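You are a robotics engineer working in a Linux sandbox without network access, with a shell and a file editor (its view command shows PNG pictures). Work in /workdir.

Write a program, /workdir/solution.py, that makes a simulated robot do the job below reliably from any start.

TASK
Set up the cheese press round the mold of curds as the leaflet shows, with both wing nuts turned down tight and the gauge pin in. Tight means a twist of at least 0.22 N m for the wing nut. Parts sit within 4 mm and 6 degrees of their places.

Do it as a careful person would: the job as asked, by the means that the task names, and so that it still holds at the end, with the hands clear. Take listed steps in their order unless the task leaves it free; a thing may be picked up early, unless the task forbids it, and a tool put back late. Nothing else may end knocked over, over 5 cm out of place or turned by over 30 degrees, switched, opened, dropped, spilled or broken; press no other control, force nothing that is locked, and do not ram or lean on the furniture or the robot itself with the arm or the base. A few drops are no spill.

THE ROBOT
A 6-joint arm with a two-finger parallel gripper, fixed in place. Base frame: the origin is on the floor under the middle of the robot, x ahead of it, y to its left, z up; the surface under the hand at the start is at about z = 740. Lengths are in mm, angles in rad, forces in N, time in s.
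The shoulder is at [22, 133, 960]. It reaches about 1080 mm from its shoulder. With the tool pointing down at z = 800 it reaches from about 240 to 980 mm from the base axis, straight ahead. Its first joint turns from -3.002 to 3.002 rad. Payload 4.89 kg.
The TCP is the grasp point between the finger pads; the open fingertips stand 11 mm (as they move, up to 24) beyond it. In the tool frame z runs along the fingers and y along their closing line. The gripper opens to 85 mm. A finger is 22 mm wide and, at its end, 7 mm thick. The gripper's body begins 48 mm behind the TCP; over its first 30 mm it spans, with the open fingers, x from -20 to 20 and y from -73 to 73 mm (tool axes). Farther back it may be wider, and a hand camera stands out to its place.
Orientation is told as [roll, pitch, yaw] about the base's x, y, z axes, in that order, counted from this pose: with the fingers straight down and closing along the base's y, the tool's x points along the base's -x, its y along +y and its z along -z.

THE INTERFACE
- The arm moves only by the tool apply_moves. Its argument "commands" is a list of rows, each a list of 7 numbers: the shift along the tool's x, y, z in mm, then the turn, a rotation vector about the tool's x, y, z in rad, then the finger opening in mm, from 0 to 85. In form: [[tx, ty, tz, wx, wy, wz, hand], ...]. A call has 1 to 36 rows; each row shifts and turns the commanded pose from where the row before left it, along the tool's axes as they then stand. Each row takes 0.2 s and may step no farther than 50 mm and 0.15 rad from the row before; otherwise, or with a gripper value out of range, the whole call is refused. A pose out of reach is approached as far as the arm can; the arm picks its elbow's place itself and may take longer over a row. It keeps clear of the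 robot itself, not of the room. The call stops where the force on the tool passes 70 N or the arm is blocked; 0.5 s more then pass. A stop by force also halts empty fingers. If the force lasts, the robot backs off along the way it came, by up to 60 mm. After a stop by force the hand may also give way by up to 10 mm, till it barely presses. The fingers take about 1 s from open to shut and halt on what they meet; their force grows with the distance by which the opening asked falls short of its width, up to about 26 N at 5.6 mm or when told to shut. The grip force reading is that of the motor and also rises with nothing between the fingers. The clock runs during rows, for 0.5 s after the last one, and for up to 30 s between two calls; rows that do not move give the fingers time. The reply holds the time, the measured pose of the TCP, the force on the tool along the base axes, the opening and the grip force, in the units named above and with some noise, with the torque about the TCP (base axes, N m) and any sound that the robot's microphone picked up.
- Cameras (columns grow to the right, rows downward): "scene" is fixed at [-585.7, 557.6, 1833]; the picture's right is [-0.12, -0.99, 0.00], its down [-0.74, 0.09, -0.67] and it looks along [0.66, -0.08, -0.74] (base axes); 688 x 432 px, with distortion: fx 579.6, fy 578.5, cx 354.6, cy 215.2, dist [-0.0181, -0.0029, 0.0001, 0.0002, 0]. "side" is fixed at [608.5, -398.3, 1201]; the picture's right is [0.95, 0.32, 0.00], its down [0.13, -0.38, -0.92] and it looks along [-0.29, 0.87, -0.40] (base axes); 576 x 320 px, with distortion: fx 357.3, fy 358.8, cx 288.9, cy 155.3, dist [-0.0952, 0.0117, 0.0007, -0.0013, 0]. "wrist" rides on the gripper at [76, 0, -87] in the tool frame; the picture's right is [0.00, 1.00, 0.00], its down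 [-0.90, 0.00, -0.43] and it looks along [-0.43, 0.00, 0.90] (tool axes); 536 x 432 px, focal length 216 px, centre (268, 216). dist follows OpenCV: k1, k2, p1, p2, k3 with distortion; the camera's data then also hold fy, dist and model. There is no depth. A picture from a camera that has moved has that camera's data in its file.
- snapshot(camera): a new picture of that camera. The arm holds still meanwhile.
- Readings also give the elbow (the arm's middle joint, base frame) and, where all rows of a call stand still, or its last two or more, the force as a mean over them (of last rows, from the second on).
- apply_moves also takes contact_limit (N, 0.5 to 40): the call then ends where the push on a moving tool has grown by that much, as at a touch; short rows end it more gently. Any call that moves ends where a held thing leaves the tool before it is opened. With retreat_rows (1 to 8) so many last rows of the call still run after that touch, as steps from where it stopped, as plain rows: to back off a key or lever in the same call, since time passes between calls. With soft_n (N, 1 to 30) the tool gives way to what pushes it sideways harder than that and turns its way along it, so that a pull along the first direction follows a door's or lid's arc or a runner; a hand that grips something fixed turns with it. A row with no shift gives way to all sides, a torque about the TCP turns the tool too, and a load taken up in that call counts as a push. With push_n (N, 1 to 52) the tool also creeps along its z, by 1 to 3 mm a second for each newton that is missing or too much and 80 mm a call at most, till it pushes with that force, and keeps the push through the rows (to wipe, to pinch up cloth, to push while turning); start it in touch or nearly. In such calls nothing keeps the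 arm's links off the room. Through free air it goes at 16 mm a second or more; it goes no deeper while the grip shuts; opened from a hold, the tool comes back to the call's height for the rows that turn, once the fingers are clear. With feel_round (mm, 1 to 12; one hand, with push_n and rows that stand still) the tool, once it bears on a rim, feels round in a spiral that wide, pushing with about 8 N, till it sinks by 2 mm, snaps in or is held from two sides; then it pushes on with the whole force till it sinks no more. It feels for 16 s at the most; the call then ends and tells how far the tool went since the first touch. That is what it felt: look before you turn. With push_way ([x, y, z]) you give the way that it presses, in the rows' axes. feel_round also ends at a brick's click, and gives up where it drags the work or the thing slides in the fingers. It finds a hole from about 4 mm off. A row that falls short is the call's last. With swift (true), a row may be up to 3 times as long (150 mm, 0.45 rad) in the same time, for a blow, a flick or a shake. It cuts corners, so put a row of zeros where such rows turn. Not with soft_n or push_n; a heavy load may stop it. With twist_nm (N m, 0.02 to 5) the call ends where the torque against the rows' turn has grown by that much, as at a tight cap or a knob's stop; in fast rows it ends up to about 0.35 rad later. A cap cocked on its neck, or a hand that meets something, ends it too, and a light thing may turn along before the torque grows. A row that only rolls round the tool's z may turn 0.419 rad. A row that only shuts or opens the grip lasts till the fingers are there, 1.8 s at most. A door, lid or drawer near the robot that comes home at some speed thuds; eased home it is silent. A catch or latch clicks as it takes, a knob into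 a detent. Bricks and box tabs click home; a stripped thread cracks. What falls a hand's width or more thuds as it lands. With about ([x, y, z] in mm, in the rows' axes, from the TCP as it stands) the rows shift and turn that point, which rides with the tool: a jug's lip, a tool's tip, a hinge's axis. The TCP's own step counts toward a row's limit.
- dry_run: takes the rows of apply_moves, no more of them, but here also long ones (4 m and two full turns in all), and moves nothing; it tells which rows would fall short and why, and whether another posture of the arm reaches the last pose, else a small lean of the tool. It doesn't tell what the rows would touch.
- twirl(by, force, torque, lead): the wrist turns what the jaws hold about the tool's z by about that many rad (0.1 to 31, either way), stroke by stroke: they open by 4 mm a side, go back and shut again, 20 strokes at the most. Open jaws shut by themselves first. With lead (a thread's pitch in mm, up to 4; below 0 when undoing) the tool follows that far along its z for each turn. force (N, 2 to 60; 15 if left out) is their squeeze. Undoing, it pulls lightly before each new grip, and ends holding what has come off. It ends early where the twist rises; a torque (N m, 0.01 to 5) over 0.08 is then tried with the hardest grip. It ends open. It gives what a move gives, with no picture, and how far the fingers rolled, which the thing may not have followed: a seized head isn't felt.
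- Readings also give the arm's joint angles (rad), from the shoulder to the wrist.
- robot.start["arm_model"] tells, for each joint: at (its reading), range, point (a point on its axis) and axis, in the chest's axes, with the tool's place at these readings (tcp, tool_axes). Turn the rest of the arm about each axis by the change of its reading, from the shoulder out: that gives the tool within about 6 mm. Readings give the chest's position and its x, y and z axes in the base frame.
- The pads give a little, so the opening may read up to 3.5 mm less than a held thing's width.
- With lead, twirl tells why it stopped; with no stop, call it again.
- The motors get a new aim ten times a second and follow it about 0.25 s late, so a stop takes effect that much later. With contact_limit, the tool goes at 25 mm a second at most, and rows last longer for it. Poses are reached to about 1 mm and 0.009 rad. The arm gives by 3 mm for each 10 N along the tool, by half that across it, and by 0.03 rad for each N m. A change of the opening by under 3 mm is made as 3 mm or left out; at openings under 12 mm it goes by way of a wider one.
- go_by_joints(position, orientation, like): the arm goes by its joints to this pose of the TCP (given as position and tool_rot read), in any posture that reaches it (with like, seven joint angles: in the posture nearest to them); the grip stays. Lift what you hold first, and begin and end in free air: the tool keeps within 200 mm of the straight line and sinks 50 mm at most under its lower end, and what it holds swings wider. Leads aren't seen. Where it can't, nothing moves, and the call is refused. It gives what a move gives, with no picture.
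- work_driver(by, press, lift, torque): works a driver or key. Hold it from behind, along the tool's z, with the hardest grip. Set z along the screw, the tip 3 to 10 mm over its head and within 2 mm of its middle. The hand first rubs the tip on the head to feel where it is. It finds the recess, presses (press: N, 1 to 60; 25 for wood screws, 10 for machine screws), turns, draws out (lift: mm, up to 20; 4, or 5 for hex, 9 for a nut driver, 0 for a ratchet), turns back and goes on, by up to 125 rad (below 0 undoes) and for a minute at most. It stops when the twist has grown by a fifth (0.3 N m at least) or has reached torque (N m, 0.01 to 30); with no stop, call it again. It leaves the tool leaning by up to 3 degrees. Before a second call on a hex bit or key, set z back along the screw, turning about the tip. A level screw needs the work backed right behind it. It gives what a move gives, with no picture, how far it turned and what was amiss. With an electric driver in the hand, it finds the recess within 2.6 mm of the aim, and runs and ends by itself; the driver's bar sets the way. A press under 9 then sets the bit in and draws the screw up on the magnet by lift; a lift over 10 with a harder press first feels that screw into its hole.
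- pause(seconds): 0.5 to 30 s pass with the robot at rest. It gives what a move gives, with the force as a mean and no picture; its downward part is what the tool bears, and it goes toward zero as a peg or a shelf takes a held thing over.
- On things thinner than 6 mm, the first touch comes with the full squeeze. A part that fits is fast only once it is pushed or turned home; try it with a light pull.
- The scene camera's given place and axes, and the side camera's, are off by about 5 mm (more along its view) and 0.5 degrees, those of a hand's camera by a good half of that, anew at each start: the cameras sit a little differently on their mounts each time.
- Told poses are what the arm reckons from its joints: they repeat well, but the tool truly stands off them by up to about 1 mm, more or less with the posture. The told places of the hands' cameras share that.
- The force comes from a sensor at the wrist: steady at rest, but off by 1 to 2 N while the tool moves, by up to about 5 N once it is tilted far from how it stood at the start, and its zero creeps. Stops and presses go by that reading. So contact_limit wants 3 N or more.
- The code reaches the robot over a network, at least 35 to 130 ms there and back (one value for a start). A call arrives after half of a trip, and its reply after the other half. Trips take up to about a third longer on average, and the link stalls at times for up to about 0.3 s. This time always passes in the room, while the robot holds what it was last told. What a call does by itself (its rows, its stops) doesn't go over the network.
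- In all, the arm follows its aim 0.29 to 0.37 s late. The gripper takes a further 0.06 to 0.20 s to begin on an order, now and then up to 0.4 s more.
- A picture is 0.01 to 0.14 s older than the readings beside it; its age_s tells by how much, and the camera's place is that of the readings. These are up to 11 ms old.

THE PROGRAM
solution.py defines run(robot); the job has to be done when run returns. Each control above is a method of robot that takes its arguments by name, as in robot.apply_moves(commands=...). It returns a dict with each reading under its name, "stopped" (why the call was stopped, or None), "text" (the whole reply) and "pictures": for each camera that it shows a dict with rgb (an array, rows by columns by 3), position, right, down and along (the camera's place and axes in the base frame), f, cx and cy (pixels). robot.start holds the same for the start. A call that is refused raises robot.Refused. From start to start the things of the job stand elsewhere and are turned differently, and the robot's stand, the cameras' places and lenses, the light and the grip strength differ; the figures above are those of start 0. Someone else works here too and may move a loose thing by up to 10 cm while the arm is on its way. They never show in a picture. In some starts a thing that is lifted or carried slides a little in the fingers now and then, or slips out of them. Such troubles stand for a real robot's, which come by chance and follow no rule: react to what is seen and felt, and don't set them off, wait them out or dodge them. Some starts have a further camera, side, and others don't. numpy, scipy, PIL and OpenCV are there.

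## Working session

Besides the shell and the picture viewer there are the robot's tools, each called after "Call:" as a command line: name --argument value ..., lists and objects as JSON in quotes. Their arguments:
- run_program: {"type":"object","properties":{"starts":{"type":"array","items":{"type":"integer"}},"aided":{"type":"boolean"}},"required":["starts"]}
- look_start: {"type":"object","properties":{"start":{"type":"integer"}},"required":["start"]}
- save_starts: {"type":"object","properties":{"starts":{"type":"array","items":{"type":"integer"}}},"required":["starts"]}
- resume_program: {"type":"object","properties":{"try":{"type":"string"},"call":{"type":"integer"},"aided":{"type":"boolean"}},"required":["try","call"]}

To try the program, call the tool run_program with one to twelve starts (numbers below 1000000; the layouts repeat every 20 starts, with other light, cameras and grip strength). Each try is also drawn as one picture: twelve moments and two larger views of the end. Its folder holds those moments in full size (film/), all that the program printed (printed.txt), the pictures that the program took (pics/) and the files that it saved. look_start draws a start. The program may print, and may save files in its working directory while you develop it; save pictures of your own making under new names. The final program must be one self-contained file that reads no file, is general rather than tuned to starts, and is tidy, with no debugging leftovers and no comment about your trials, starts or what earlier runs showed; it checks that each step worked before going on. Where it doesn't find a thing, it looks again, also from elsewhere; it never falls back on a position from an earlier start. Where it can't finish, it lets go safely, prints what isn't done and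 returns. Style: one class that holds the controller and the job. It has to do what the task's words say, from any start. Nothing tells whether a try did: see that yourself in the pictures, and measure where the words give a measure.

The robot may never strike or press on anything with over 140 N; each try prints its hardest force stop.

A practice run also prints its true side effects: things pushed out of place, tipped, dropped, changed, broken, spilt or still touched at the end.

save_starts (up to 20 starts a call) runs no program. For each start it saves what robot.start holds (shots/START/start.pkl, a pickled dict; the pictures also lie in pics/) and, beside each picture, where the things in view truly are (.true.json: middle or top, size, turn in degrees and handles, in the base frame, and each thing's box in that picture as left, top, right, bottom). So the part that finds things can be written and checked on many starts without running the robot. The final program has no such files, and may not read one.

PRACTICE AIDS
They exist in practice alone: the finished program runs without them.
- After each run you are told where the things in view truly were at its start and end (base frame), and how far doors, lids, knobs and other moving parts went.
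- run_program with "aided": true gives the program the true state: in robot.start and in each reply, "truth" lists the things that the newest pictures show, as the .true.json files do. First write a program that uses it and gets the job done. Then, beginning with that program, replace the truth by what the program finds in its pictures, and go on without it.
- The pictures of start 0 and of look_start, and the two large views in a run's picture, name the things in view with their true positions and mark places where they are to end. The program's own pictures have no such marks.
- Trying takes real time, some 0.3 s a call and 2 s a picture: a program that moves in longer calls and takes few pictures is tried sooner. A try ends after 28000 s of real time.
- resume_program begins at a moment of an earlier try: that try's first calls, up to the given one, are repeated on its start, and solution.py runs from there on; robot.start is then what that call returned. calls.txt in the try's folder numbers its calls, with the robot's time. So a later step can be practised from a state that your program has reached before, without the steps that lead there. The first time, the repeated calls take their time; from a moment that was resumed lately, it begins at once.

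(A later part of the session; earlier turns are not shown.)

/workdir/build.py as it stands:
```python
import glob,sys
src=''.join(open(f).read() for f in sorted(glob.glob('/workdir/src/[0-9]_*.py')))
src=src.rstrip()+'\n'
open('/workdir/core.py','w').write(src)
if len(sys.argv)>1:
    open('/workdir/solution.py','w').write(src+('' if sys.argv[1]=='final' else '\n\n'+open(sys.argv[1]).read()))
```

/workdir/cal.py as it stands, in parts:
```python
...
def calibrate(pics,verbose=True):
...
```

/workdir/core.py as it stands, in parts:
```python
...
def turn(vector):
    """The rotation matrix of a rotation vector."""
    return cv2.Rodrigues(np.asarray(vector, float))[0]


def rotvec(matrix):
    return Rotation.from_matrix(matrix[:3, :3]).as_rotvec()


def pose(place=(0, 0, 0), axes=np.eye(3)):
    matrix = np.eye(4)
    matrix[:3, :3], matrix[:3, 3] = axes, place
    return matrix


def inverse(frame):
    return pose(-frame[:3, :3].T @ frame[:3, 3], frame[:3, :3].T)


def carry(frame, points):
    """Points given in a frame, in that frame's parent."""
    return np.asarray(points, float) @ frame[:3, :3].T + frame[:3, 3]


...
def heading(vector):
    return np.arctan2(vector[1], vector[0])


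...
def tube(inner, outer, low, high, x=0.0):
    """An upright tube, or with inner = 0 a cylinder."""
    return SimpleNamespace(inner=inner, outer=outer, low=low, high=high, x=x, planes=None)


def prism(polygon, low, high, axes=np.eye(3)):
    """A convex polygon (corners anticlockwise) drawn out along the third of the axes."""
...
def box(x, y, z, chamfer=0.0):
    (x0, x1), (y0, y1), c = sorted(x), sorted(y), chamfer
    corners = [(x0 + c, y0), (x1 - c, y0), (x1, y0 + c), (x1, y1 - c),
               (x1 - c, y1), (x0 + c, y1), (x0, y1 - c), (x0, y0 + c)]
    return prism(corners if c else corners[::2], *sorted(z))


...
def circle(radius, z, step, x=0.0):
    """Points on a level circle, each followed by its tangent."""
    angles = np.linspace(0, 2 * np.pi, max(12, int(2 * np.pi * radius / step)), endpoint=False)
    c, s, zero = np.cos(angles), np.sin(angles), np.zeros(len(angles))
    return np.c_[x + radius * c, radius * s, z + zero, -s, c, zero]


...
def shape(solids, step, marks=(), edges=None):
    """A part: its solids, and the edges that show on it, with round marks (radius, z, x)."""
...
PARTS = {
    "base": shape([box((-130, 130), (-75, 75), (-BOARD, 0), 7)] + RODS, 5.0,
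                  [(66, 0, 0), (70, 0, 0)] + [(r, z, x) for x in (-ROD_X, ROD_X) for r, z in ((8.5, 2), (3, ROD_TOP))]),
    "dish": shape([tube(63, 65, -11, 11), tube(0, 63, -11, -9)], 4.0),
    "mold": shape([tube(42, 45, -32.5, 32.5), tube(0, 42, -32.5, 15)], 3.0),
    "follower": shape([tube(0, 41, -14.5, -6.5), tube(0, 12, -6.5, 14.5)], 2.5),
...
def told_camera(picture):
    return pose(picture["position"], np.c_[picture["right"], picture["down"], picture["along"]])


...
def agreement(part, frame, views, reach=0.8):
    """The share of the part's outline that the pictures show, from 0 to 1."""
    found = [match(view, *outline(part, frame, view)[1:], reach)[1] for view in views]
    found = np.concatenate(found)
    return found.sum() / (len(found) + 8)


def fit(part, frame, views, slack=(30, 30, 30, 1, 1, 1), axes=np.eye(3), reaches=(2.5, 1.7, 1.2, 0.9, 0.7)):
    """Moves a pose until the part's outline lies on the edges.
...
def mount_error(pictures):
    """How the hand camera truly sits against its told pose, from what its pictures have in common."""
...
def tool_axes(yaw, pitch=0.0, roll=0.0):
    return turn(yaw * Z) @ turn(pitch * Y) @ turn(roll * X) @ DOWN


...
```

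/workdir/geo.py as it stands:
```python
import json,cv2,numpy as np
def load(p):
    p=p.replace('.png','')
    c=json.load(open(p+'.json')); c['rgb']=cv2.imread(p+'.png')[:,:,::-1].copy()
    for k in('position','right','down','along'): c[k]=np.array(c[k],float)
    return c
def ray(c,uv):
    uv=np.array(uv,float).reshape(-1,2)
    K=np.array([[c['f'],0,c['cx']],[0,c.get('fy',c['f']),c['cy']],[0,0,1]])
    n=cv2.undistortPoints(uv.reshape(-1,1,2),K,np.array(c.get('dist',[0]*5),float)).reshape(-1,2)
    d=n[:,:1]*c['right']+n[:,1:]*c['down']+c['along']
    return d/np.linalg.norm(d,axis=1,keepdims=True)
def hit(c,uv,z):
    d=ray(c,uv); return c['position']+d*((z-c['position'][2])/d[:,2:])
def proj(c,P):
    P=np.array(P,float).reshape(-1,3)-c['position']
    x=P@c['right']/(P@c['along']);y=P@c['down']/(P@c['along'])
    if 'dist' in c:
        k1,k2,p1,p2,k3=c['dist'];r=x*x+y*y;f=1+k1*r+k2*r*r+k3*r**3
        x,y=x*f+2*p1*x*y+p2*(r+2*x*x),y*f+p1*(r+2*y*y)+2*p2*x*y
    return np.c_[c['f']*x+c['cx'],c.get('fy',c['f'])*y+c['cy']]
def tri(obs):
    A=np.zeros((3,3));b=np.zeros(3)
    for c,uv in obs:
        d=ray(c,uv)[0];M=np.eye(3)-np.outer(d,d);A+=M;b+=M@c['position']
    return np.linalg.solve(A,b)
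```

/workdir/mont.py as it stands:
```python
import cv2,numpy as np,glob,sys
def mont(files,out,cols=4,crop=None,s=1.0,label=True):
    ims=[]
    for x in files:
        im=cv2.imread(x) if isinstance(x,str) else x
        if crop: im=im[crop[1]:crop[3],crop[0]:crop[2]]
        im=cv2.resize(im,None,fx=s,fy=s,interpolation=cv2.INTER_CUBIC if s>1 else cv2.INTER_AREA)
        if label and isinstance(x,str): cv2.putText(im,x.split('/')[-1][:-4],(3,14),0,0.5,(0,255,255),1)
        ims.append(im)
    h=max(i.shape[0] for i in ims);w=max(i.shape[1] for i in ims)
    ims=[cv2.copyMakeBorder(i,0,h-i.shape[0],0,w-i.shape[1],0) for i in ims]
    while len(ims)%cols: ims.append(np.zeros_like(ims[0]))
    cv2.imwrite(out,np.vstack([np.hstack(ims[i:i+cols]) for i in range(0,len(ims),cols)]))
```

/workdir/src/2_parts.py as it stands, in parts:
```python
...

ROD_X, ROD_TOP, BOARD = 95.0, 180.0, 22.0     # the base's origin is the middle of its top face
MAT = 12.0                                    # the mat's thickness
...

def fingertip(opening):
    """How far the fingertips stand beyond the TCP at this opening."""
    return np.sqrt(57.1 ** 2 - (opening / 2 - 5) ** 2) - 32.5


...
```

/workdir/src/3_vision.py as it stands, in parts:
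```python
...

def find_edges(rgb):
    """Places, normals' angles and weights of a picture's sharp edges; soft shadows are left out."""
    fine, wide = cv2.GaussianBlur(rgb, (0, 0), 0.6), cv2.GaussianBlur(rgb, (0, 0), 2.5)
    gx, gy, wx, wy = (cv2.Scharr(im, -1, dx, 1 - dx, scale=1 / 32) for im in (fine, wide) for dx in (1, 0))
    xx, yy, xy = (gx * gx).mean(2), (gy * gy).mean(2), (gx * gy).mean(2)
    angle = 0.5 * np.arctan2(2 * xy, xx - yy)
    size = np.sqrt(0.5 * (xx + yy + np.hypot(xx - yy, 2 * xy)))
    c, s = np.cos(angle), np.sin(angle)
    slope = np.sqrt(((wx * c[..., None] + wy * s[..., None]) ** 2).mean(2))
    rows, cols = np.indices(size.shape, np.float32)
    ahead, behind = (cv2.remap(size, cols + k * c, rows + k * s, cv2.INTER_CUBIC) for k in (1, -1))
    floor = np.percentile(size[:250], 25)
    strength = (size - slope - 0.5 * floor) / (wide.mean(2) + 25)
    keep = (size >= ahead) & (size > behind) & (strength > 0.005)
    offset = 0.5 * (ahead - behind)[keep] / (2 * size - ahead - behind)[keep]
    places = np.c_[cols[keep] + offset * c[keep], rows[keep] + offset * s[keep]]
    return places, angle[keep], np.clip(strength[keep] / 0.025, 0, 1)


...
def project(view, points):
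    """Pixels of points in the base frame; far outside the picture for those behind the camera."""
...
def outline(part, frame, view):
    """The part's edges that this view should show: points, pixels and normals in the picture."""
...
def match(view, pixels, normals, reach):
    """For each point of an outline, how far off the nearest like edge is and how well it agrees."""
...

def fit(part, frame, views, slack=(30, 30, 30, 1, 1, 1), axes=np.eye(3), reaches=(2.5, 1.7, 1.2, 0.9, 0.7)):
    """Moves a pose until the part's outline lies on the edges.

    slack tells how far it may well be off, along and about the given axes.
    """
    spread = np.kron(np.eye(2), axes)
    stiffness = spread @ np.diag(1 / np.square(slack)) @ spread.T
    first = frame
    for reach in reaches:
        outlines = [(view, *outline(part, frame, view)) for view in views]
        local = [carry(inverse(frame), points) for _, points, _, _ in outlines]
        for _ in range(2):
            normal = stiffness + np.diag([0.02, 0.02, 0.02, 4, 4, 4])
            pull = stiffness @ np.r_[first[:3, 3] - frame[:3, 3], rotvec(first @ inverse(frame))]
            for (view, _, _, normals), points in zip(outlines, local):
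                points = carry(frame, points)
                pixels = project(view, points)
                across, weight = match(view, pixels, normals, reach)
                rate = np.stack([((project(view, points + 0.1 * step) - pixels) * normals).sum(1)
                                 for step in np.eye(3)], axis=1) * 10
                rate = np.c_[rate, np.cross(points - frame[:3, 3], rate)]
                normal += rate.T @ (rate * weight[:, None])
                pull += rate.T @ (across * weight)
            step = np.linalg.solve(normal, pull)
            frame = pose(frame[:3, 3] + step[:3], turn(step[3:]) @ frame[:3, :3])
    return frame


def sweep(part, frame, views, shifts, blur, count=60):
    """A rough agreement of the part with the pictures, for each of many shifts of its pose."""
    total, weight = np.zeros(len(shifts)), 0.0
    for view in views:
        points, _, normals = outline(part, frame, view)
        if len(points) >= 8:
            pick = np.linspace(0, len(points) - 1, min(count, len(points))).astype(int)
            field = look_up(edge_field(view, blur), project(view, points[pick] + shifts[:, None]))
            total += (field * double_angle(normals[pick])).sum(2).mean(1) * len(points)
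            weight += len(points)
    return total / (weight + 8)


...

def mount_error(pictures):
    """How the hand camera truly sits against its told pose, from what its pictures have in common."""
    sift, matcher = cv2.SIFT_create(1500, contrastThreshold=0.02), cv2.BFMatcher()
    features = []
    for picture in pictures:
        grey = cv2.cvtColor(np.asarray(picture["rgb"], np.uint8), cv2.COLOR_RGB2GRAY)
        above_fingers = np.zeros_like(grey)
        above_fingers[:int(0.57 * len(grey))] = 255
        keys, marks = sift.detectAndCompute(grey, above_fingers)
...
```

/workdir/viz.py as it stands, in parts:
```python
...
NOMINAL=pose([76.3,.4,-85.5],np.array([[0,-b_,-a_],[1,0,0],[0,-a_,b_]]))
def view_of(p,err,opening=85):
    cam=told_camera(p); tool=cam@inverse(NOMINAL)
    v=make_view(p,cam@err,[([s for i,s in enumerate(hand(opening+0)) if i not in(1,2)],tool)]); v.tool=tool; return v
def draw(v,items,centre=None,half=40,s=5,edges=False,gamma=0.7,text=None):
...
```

Call:
run_program --starts '[1,17]' --aided true

```text
start 1: the program ran to its end; ended at 112 s after 94 calls; force stops 0; side effects: none; picture: runs/006_start1/film.png
truly, at the start (base frame, mm): cheese press base middle [396.0, 566.0, 853.0], turned -45.0 degrees; whey dish middle [265.0, 760.0, 763.0], turned -45.0 degrees; curd mold middle [124.0, 803.0, 784.0], turned -45.0 degrees; follower disc middle [87.0, 580.0, 764.0], turned 153.0 degrees; pusher block middle [6.0, 785.0, 768.0], turned 117.0 degrees; press bar middle [337.0, 422.0, 760.0], turned -34.0 degrees; top bar middle [661.0, 421.0, 758.0], turned -45.0 degrees; spring seat middle [675.0, 244.0, 753.0], turned 40.0 degrees; press spring middle [454.0, 301.0, 768.0], turned 149.0 degrees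; brass collar middle [637.0, 282.0, 756.0], turned 127.0 degrees; spring seat middle [598.0, 416.0, 756.0], turned 120.0 degrees; press spring middle [554.0, 158.0, 768.0], turned 135.0 degrees; brass collar middle [706.0, 304.0, 756.0], turned -94.0 degrees; gauge pin middle [566.0, 205.0, 792.0], turned -45.0 degrees; wing nut middle [445.0, 197.0, 749.0], turned -175.0 degrees; wing nut middle [648.0, 198.0, 749.0], turned -89.0 degrees
truly, at the end (base frame, mm): cheese press base middle [396.0, 566.0, 853.0], turned -45.0 degrees; whey dish middle [265.0, 760.0, 763.0], turned -45.0 degrees; curd mold middle [124.0, 803.0, 784.0], turned -45.0 degrees; follower disc middle [87.0, 580.0, 764.0], turned 153.0 degrees; pusher block middle [6.0, 785.0, 768.0], turned 117.0 degrees; press bar middle [337.0, 422.0, 760.0], turned -34.0 degrees; top bar middle [661.0, 421.0, 758.0], turned -45.0 degrees; spring seat middle [675.0, 244.0, 753.0], turned 40.0 degrees; press spring middle [454.0, 301.0, 768.0], turned 149.0 degrees; brass collar middle [637.0, 282.0, 756.0], turned 127.0 degrees; spring seat middle [598.0, 416.0, 756.0], turned 120.0 degrees; press spring middle [554.0, 158.0, 768.0], turned 135.0 degrees; brass collar middle [706.0, 304.0, 756.0], turned -94.0 degrees; gauge pin middle [566.0, 205.0, 792.0], turned -45.0 degrees; wing nut middle [445.0, 197.0, 749.0], turned -175.0 degrees; wing nut middle [648.0, 198.0, 749.0], turned -89.0 degrees
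skip 10
3.9025534079999997

start 17: the program ran to its end; ended at 101 s after 88 calls; force stops 0; side effects: none; picture: runs/006_start17/film.png
truly, at the start (base frame, mm): cheese press base middle [414.0, 583.0, 853.0], turned -46.0 degrees; whey dish middle [265.0, 760.0, 763.0], turned -45.0 degrees; curd mold middle [154.0, 871.0, 784.0], turned -129.0 degrees; follower disc middle [160.0, 624.0, 766.0], turned 145.0 degrees; pusher block middle [-28.0, 690.0, 766.0], turned -92.0 degrees; press bar middle [327.0, 425.0, 760.0], turned 134.0 degrees; top bar middle [661.0, 421.0, 758.0], turned -45.0 degrees; spring seat middle [525.0, 235.0, 756.0], turned 105.0 degrees; press spring middle [409.0, 241.0, 749.0], turned 134.0 degrees; brass collar middle [638.0, 262.0, 756.0], turned 170.0 degrees; spring seat middle [396.0, 277.0, 753.0], turned -43.0 degrees; press spring middle [559.0, 416.0, 768.0], turned 138.0 degrees; brass collar middle [438.0, 332.0, 756.0], turned -171.0 degrees; gauge pin middle [566.0, 205.0, 792.0], turned -45.0 degrees; wing nut middle [714.0, 273.0, 750.0], turned 69.0 degrees; wing nut middle [456.0, 216.0, 750.0], turned 118.0 degrees
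truly, at the end (base frame, mm): cheese press base middle [414.0, 583.0, 853.0], turned -46.0 degrees; whey dish middle [265.0, 760.0, 763.0], turned -45.0 degrees; curd mold middle [154.0, 871.0, 784.0], turned -129.0 degrees; follower disc middle [160.0, 624.0, 766.0], turned 145.0 degrees; pusher block middle [-28.0, 690.0, 766.0], turned -92.0 degrees; press bar middle [327.0, 425.0, 760.0], turned 134.0 degrees; top bar middle [661.0, 421.0, 758.0], turned -45.0 degrees; spring seat middle [525.0, 235.0, 756.0], turned 105.0 degrees; press spring middle [409.0, 241.0, 749.0], turned 134.0 degrees; brass collar middle [638.0, 262.0, 756.0], turned 170.0 degrees; spring seat middle [396.0, 277.0, 753.0], turned -43.0 degrees; press spring middle [559.0, 416.0, 768.0], turned 138.0 degrees; brass collar middle [438.0, 332.0, 756.0], turned -171.0 degrees; gauge pin middle [566.0, 205.0, 792.0], turned -45.0 degrees; wing nut middle [714.0, 273.0, 750.0], turned 69.0 degrees; wing nut middle [456.0, 216.0, 750.0], turned 118.0 degrees
skip 1
skip 2
skip 2
skip 11
3.196599181
```

```bash
ls /workdir/runs
```

```text
002_start0
003_start0
004_start0
005_start0
006_start1
006_start17
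```

```bash
cd /workdir; cat >> viz.py <<'E'
NAMES={'cheese press base':'base','whey dish':'dish','curd mold':'mold','follower disc':'follower','pusher block':'pusher','press bar':'press bar','top bar':'top bar','spring seat':'seat','press spring':'spring','brass collar':'collar','gauge pin':'pin','wing nut':'nut'}
def dataset(path,n=8):
    d=pickle.load(open(path+'/shots.pkl','rb'))
    d['err'],cnt=mount_error([p for p in d['shots'] if p['tag']=='survey'][:n])
    d['truth']=[dict(x,kind=NAMES[x['name']]) for x in d['truth'] if x['name'] in NAMES]
    d['views']=[view_of(p,d['err']) for p in d['shots']]
    for v in d['views']: v.tag=v.picture['tag']
    return d
def hough(frame,views,rs,zs):
    H=np.zeros((len(zs),len(rs)))
    for i,z in enumerate(zs):
        for j,r in enumerate(rs):
            part=SimpleNamespace(solids=[],edges=circle(r,z,max(r/7,1)),step=2)
            H[i,j]=agreement(part,frame,views,0.5)
    return H
E
python3 - <<'E'
from viz import *
import time
for s in (1,17):
    d=pickle.load(open(f'runs/006_start{s}/shots.pkl','rb'))
    S=[p for p in d['shots'] if p['tag']=='survey']
    for sub in (S[:4],S[:5],S[:8],S):
        t=time.time();e,n=mount_error(sub);print(s,len(sub),n,e[:3,3].round(2),(100*rotvec(e)).round(2),round(time.time()-t,1))
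    m=np.array([inverse(pose(p['reading']['position'],tool_axes(*p['reading']['tool_rot'][::-1])))@told_camera(p) for p in d['shots']])
    print(m.mean(0).round(4),m.std(0)[:3,2:].round(4).T)
d=dataset('runs/006_start1')
mont([v.picture['rgb'][:,:,::-1].copy() for v in d['views'][:12]],'pics/a.png',4,None,0.9)
E
```

```text
1 4 14 [  7566116.76   1894866.78 -36174936.2 ] [10.82 -5.46 -0.59] 0.4
1 5 14 [17.78 34.82 33.13] [10.77 -5.7  -0.53] 0.5
1 8 46 [19.44 36.05 19.12] [ 9.13 -6.35  0.47] 0.5
1 12 157 [-1.74 -1.75  3.55] [-0.37 -0.37  0.34] 0.6
[[ 5.00000e-04 -9.02300e-01 -4.31000e-01  7.67259e+01]
 [ 1.00000e+00  5.00000e-04  2.00000e-04 -5.74600e-01]
 [ 0.00000e+00 -4.31000e-01  9.02300e-01 -8.49346e+01]
 [ 0.00000e+00  0.00000e+00  0.00000e+00  1.00000e+00]] [[0.0006 0.0006 0.0003]
 [0.2688 0.2307 0.1456]]
17 4 157 [ 0.62  4.8  14.94] [ 0.51  0.09 -0.72] 0.3
17 5 180 [0.86 1.97 2.28] [ 0.73  0.04 -0.66] 0.3
17 8 247 [0.83 1.87 2.39] [ 0.71  0.07 -0.72] 0.5
17 12 288 [0.87 1.88 2.42] [ 0.71  0.05 -0.68] 0.9
[[ 4.00000e-04 -9.02400e-01 -4.31000e-01  7.62714e+01]
 [ 1.00000e+00  4.00000e-04  0.00000e+00  5.79300e-01]
 [ 2.00000e-04 -4.31000e-01  9.02400e-01 -8.54214e+01]
 [ 0.00000e+00  0.00000e+00  0.00000e+00  1.00000e+00]] [[0.0006 0.0007 0.0003]
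 [0.2249 0.2363 0.1668]]
```

View /workdir/pics/a.png

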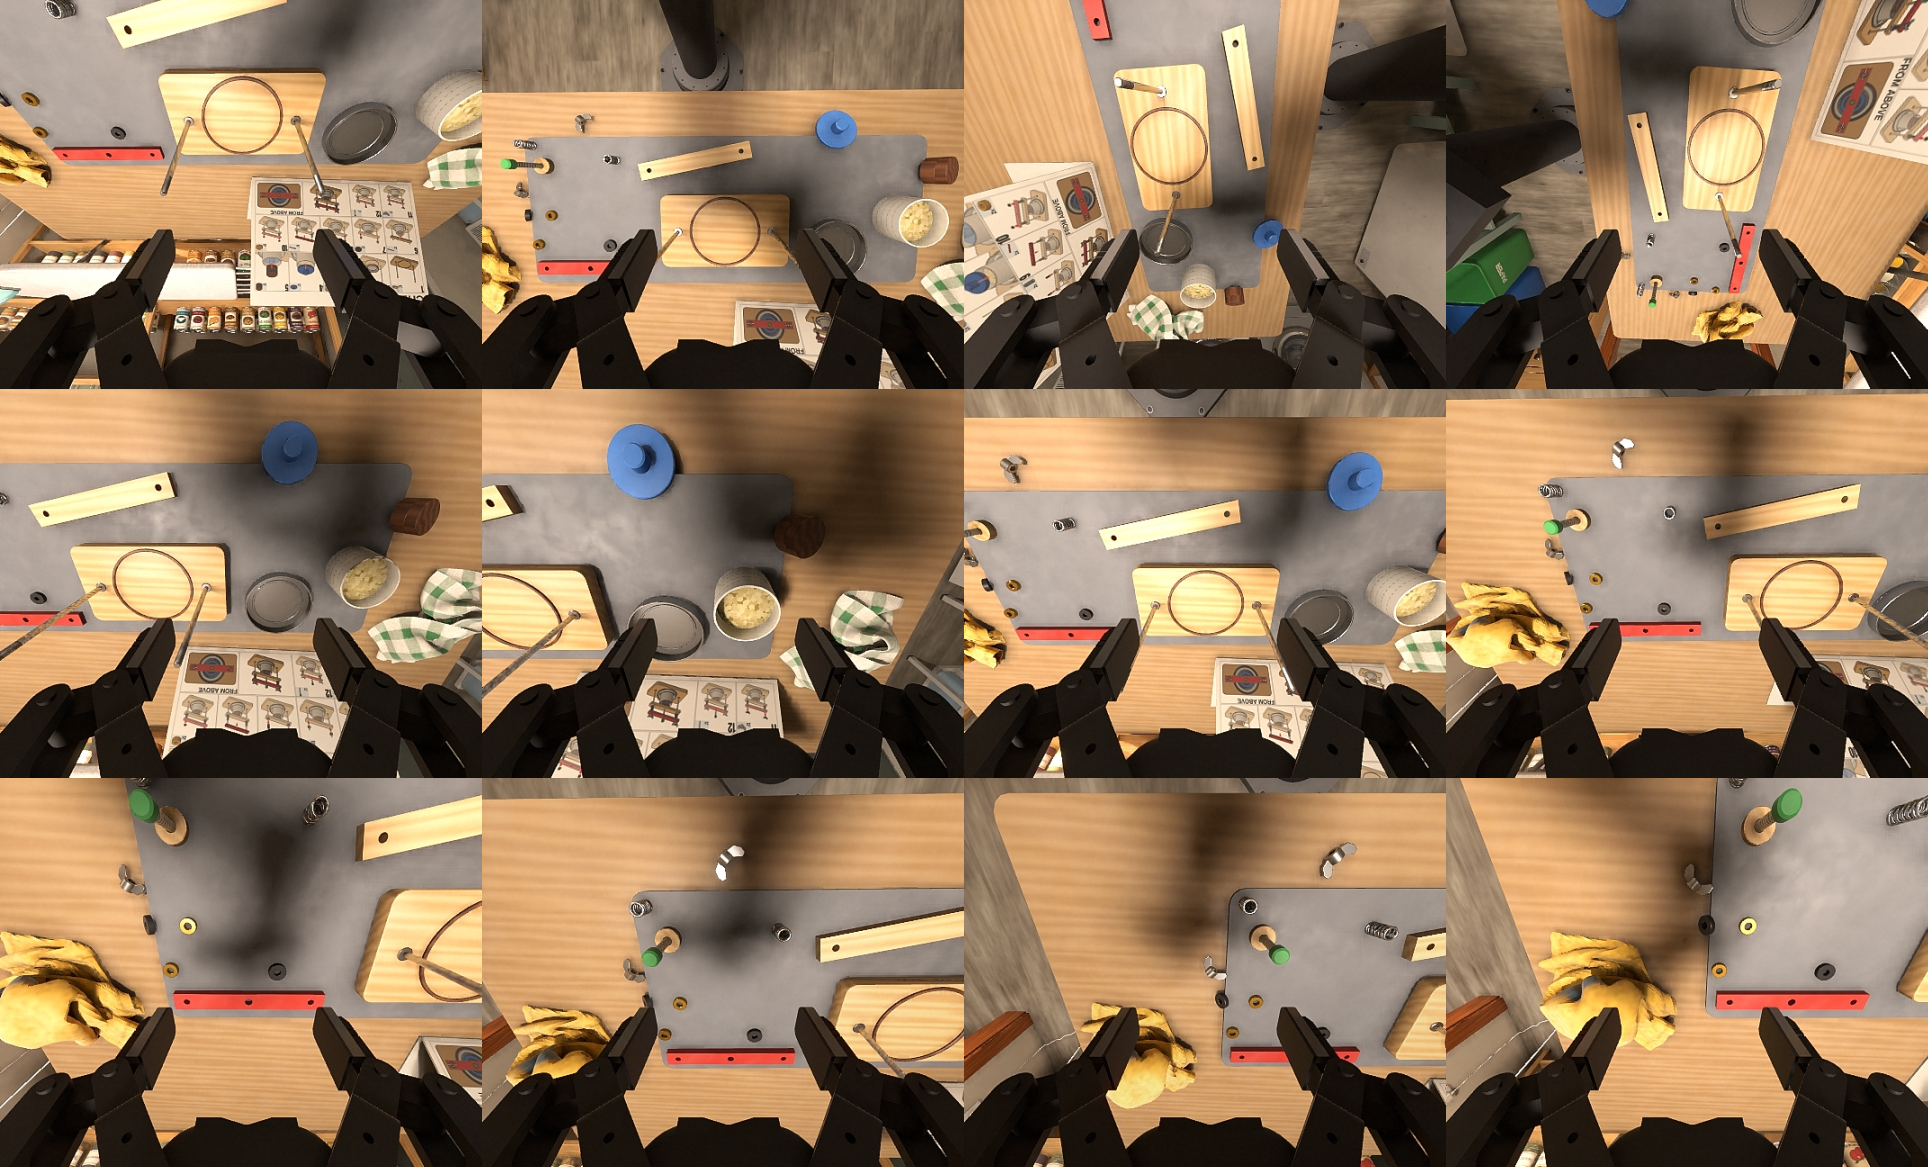

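```bash
cd /workdir; python3 - <<'E'
from viz import *
from geo import load
err=pose([1.63,-1.89,3.96],turn(np.array([.05,.52,.19])/100))
V={i:view_of(load('runs/004_start0/pics/%03d_wrist'%i),err) for i in (56,59,61,63,65,69,71,73,76,78,80,82,85,87,50,53,46,48)}
d=dataset('runs/006_start1',12)
ims=[]
def H(k,f,vs,rs,zs,x=0,slack=(30,30,30,.01,.01,1)):
    g=fit(PARTS[k],f,vs,slack);g=fit(PARTS[k],g,vs,slack)
    print(k,g[:3,3].round(1),np.degrees(heading(g[:3,0])).round(2),agreement(PARTS[k],g,vs).round(2))
    rs=np.arange(*rs);zs=np.arange(*zs)
    h=hough(g@pose([x,0,0]),vs,rs,zs)
    from scipy.ndimage import maximum_filter
    pk=np.argwhere((h==maximum_filter(h,3))&(h>0.3))
    print('   ',sorted([(round(h[i,j],2),round(rs[j],1),round(zs[i],1)) for i,j in pk.tolist()],reverse=True)[:9].__repr__().replace('np.float64',''))
    return g
vs=[V[i] for i in (56,59,61,63,65,69,85,87)]
B=pose([345,523,774],turn(Z*np.radians(-47)))
g=H('base',B,vs,(62,74,.5),(-4,8,.5))
ims+=[draw(V[i],[(PARTS['base'],g)],half=167,s=2) for i in (61,85,56)]
H('base',B,vs,(6,10,.5),(-4,8,.5),95)
H('base',B,vs[:5],(2,5,.25),(175,185,.5),95)
H('dish',pose([222,722,763]),[V[i] for i in (69,71,73,63,65)],(42,68,.5),(-13,13,.5))
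H('mold',pose([82,770,784]),[V[i] for i in (71,73,76,69)],(39,47,.5),(-35,35,1))
H('follower',pose([89,570,766]),[V[i] for i in (78,80,82,65,76)],(38,43,.5),(-16,-2,.5))
H('follower',pose([89,570,766]),[V[i] for i in (78,80,82,65,76)],(10,15,.5),(-12,18,.5))
H('pusher',pose([-26,693,771]),[V[i] for i in (76,82,73)],(24,29,.5),(-22,22,1))
vs=[v for v in d['views'] if v.tag in('survey',8,11,14,15)]
H('pin',pose([566,205,792]),vs,(3,22,.5),(-42,42,1))
g=H('press bar',pose([236,460,760],turn(Z*np.radians(127))),[V[i] for i in (85,87,82,78,80,56,65)],(3,7,.25),(5,11,.5),95)
ims+=[draw(V[87],[(PARTS['press bar'],g)],half=222,s=1.5)]
g=H('top bar',pose([605,368,758],turn(Z*np.radians(-47))),[V[i] for i in (50,53,56,59,48)],(3,7,.25),(3,9,.5),95)
g=H('top bar',pose([605,368,758],turn(Z*np.radians(-47))),[V[i] for i in (50,53,56,59,48)],(3,7,.25),(3,9,.5),0)
ims+=[draw(V[53],[(PARTS['top bar'],g)],half=222,s=1.5)]
ims+=[draw(d['views'][8],[(PARTS['pin'],pose([566,205,792]))],half=66,s=5)]
mont(ims,'pics/a.png',3)
E
```

```text
base [345.5 523.2 776.7] -47.3 0.62
    [((0.8), (66.0), (3.0)), ((0.74), (72.0), (3.0)), ((0.72), (71.5), (4.0)), ((0.37), (67.0), (7.5)), ((0.36), (71.5), (-2.0)), ((0.34), (68.0), (5.5)), ((0.33), (70.5), (-4.0)), ((0.33), (69.0), (2.0))]
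base [345.5 523.2 776.7] -47.3 0.62
    [((0.52), (8.0), (4.5)), ((0.41), (8.0), (0.0))]
base [345.5 523.2 776.6] -47.34 0.64
    [((0.37), (3.0), (176.5)), ((0.35), (4.0), (175.0))]
dish [222.3 722.7 761.7] -15.42 0.59
    [((0.57), (49.0), (-5.0)), ((0.51), (46.0), (-5.5)), ((0.5), (65.0), (11.0)), ((0.5), (64.5), (10.0)), ((0.5), (62.0), (11.5)), ((0.5), (49.5), (-8.5)), ((0.46), (46.5), (-2.0)), ((0.44), (61.0), (-4.5)), ((0.44), (48.0), (-10.0))]
mold [ 82.7 770.4 783.5] 1.15 0.59
    [((0.56), (45.0), np.int64(32)), ((0.49), (42.0), np.int64(33)), ((0.41), (42.0), np.int64(7)), ((0.34), (43.5), np.int64(31)), ((0.32), (45.0), np.int64(-31)), ((0.31), (43.5), np.int64(34))]
follower [ 89.3 569.9 765.3] -3.79 0.56
    [((0.63), (40.5), (-6.0))]
follower [ 89.3 569.9 765.3] -3.79 0.56
    [((0.37), (12.5), (12.0)), ((0.35), (12.0), (14.0))]
pusher [-25.7 693.5 768.9] -23.86 0.7
    [((0.54), (27.0), np.int64(19)), ((0.42), (27.0), np.int64(-17))]
pin [566.3 204.6 788.4] 13.64 0.52
    [((0.72), (9.0), np.int64(40)), ((0.46), (9.0), np.int64(29)), ((0.45), (16.0), np.int64(-25)), ((0.38), (7.0), np.int64(41)), ((0.36), (5.5), np.int64(-24)), ((0.31), (17.0), np.int64(-36)), ((0.31), (16.0), np.int64(-37))]
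press bar [236.4 460.1 758.3] 127.45 0.88
    [((0.81), (4.5), (8.0))]
top bar [605.9 368.6 756.6] -47.01 0.83
    [((0.76), (4.5), (6.0))]
top bar [605.9 368.6 756.6] -47.01 0.83
    [((0.67), (5.5), (6.0))]
```

View /workdir/pics/a.png

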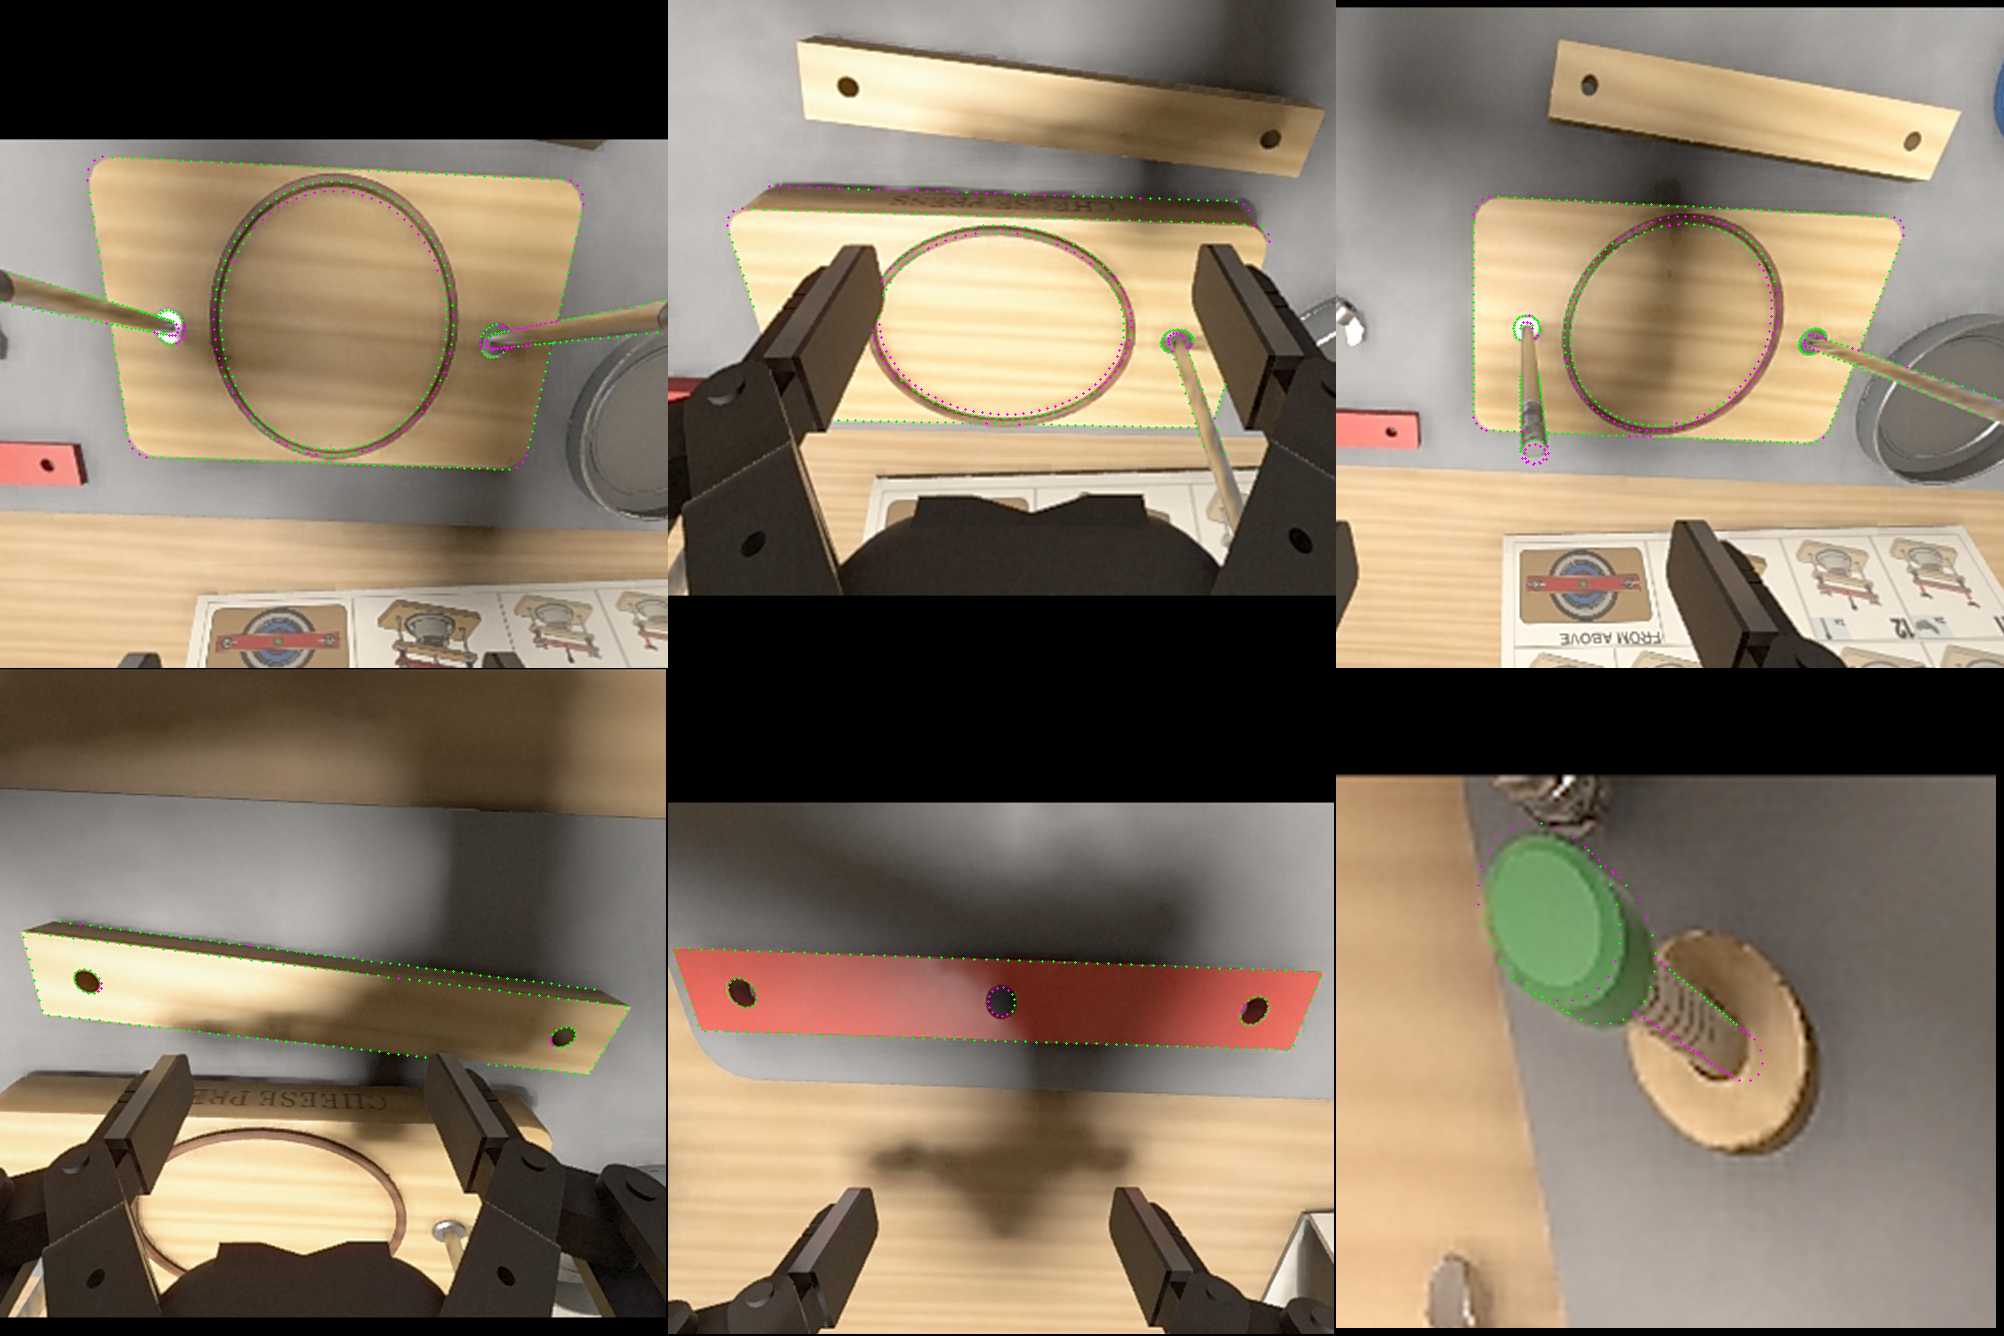

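```bash
cd /workdir; python3 - <<'E'
import re
s=open('src/2_parts.py').read()
a=s.index('ROD_X, ROD_TOP');b=s.index('def fingertip')
s=s[:a]+'''ROD_X, ROD_TOP, BOARD = 95.0, 176.0, 26.0     # the base's origin is the middle of its top face
MAT = 12.0                                    # the mat's thickness


def wing(side):
    corners = [(7.5, -7.7), (17, -4.5), (21, 3), (19.7, 9.8), (15.7, 10.3), (7.5, 1.0)]
    return prism(corners, -1.5, 1.5, np.c_[side * X, Z, -side * Y])


PARTS = {
    "base": shape([box((-130, 130), (-75, 75), (-BOARD, 0), 9), tube(66.3, 71.7, 0, 3)]
                  + [tube(0, 4, 0, ROD_TOP - 1, x) for x in (-ROD_X, ROD_X)], 5.0,
                  [(r, z, x) for x in (-ROD_X, ROD_X) for r, z in ((8, 2), (3, ROD_TOP))]),
    "dish": shape([tube(62, 65, -11, 11), tube(0, 63, -11, -8), tube(46, 49, -9, -5)], 4.0),
    "mold": shape([tube(42, 45, -32.5, 32.5), tube(0, 42, -32.5, 7)], 3.0),
    "follower": shape([tube(0, 40.8, -14.5, -6.5), tube(0, 12.5, -6.5, 14)], 2.5),
    "pusher": shape([tube(0, 27, -18, 18.5)], 2.5),
    "press bar": shape([box((-115, 115), (-17, 17), (-8, 8))], 4.0, [(4.6, 8, x) for x in (-ROD_X, ROD_X)]),
    "seat": shape([tube(4.8, 12.8, -4, 4)], 1.5),
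    "spring": shape([tube(6, 8.5, -16, 16)], 1.5),
    "top bar": shape([box((-115, 115), (-14, 14), (-6, 6))], 4.0, [(4.6, 6, -ROD_X), (5.5, 6, 0), (4.6, 6, ROD_X)]),
    "collar": shape([tube(4.8, 10.8, -4, 4)], 1.5),
    "nut": shape([tube(4, 8.3, -10.5, 1.5), wing(1), wing(-1)], 1.5),
    "pin": shape([tube(0, 4.2, -40, 28), tube(0, 9, 28, 38.5)], 2.0, [(7.3, 40, 0)]),
    "stand": shape([tube(5.5, 16.5, -7, 7)], 2.0),
}


'''+s[b:]
open('src/2_parts.py','w').write(s)
s=open('src/3_vision.py').read()
a=s.index('def fit(');b=s.index('def sweep');c=s.index('def mount_error')
s=s[:a]+'''def equations(view, frame, points, normals, reach):
    """Weighted rates of an outline's pixels by its part's shift and turn, and how far they are off."""
    pixels = project(view, points)
    across, weight = match(view, pixels, normals, reach)
    rate = 10 * np.stack([((project(view, points + 0.1 * step) - pixels) * normals).sum(1)
                          for step in np.eye(3)], axis=1)
    root = np.sqrt(weight)
    return np.c_[rate, np.cross(points - frame[:3, 3], rate)] * root[:, None], across * root


def nudged(frame, step):
    return pose(frame[:3, 3] + step[:3], turn(step[3:]) @ frame[:3, :3])


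def fit(part, frame, views, slack=FREE, axes=np.eye(3), reaches=(2.5, 1.7, 1.2, 0.9, 0.7)):
    """Moves a pose until the part's outline lies on the edges.

    slack tells how far the pose may well be off, along and about the given axes.
    """
    spread = np.kron(np.eye(2), axes)
    stiffness = spread @ np.diag(1 / np.square(slack)) @ spread.T
    first = frame
    for reach in reaches:
        outlines, seen_at = [(view, *outline(part, frame, view)) for view in views], frame
        for _ in range(2):
            normal = stiffness + np.diag([0.02, 0.02, 0.02, 4, 4, 4])
            pull = stiffness @ np.r_[first[:3, 3] - frame[:3, 3], rotvec(first @ inverse(frame))]
            for view, points, _, normals in outlines:
                rate, off = equations(view, frame, carry(frame @ inverse(seen_at), points), normals, reach)
                normal, pull = normal + rate.T @ rate, pull + rate.T @ off
            frame = nudged(frame, np.linalg.solve(normal, pull))
    return frame


'''+s[b:c]+'''def calibrate(views, things, finger_weight=4.0):
    """How the hand camera truly sits against its told pose.

    Fits that error together with the poses of the things and the fingertips in the pictures.
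    """
    error, size = np.eye(4), 6 + 6 * len(things)
    for reach in np.repeat((4, 3, 2, 1.4, 1, 0.7), 3):
        normal, pull = np.diag(np.tile([0.02, 0.02, 0.02, 100, 100, 100], size // 6)), np.zeros(size)
        for view in views:
            bare = SimpleNamespace(**{**vars(view), "blockers": []})
            sights = [(view, thing.part, thing.pose, 6 + 6 * i) for i, thing in enumerate(things)]
            for seen_in, part, frame, column in sights + [(bare, PADS, view.tool, None)]:
                points, _, normals = outline(part, frame, seen_in)
                rate, off = equations(view, frame, points, normals, reach)
                axes, lever = view.camera[:3, :3], frame[:3, 3] - view.camera[:3, 3]
                row = np.zeros((len(off), size))
                row[:, :6] = -np.c_[rate[:, :3] @ axes, (rate[:, 3:] + np.cross(lever, rate[:, :3])) @ axes]
                if column is not None:
                    row[:, column:column + 6] = rate
                weight = finger_weight if column is None else 1.0
                normal, pull = normal + weight * row.T @ row, pull + weight * row.T @ off
        step = np.linalg.solve(normal, pull).reshape(-1, 6)
        change = nudged(np.eye(4), step[0])
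        error = error @ change
        for view in views:
            view.camera = view.camera @ change
        for thing, own in zip(things, step[1:]):
            thing.pose = nudged(thing.pose, own)
    return error


'''
s=s.replace('def find_edges','''FREE = (30, 30, 30, 1, 1, 1)              # slacks for fitting: any pose nearby,
LEVEL = (30, 30, 30, 0.004, 0.004, 1)     # or one that keeps its lean


def find_edges''')
open('src/3_vision.py','w').write(s)
s=open('src/2_parts.py').read()
s+='''PADS = shape([box((-11, 11), (side * 42.65, side * 49.3), (-26.5, 11)) for side in (1, -1)], 1.5)


'''
open('src/2_parts.py','w').write(s)
s=open('viz.py').read()
a=s.index('def dataset');b=s.index('def hough')
s=s[:a]+'''def dataset(path,n=8,fw=4):
    d=pickle.load(open(path+'/shots.pkl','rb'))
    d['truth']=[dict(x,kind=NAMES[x['name']]) for x in d['truth'] if x['name'] in NAMES]
    m=np.array([inverse(pose(p['reading']['position'],tool_axes(*p['reading']['tool_rot'][::-1])))@told_camera(p) for p in d['shots']]).mean(0)
    NOMINAL[:]=pose(m[:3,3],Rotation.from_matrix(m[:3,:3]).as_matrix())
    d['views']=[view_of(p,np.eye(4)) for p in d['shots']]
    for v in d['views']: v.tag=v.picture['tag']
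    d['things']=[SimpleNamespace(kind=x['kind'],part=PARTS[x['kind']],pose=pose(np.array(x['centre'])-(75*Z if x['kind']=='base' else 0),turn(Z*np.radians(x['yaw'])))) for x in d['truth']]
    d['err']=calibrate(d['views'][:n],[t for t in d['things'] if t.kind in('base','press bar','top bar')],fw)
    for v in d['views'][n:]: v.camera=v.camera@d['err']
    return d
'''+s[b:]
open('viz.py','w').write(s)
E
python3 build.py; python3 - <<'E'
from viz import *
import time
ims=[]
for s in (1,17):
  for n in (4,5,12):
    t0=time.time();d=dataset(f'runs/006_start{s}',n,0);e=d['err']
    print(s,n,e[:3,3].round(2),(100*rotvec(e)).round(2),[(t.pose[:3,3]-x['centre']).round(1).tolist() for t,x in zip(d['things'],d['truth']) if t.kind in('base','press bar','top bar')],round(time.time()-t0,1))
  vs=[SimpleNamespace(**{**vars(v),'blockers':[],'camera':NOMINAL@e}) for v in d['views']]
  g=fit(PADS,np.eye(4),vs,(9,9,9,1e-4,1e-4,1e-4));print('   pads',g[:3,3].round(2),agreement(PADS,g,vs))
  for i in (9,20): ims.append(draw(vs[i],[(PADS,np.eye(4))],centre=(0,-48,-5),half=50,s=8,gamma=.45,edges=False))
mont(ims[::1],'pics/a.png',2)
E
```

```text
1 4 [-1.36 -1.58  2.76] [-0.31 -0.44  0.32] [[0.9, -0.9, -76.6], [1.1, -1.0, -2.7], [2.1, -1.1, -2.3]] 3.5
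1 5 [-1.47 -1.68  2.85] [-0.32 -0.45  0.44] [[1.0, -1.0, -76.5], [0.9, -1.3, -2.4], [1.7, -1.4, -2.1]] 3.7
1 12 [-1.36 -1.87  3.12] [-0.36 -0.46  0.36] [[0.9, -0.9, -76.1], [1.0, -0.8, -1.7], [1.2, -1.2, -1.6]] 3.5
   pads [-2.27 -0.69  1.84] 0.5476290837311008
17 4 [1.1  1.   1.74] [ 0.5   0.02 -0.73] [[-0.5, 1.6, -76.4], [-0.9, -0.4, -1.9], [1.6, 0.9, -2.9]] 2.4
17 5 [0.89 1.   1.62] [ 0.48  0.05 -0.62] [[-0.4, 1.6, -76.1], [-0.1, 0.6, -1.5], [1.2, 0.7, -2.5]] 3.3
17 12 [0.91 0.84 1.77] [ 0.44  0.04 -0.66] [[-0.5, 1.6, -75.9], [0.3, 1.0, -1.1], [0.6, 1.0, -1.6]] 3.3
   pads [-0.09  0.55  1.04] 0.482043080949474
```

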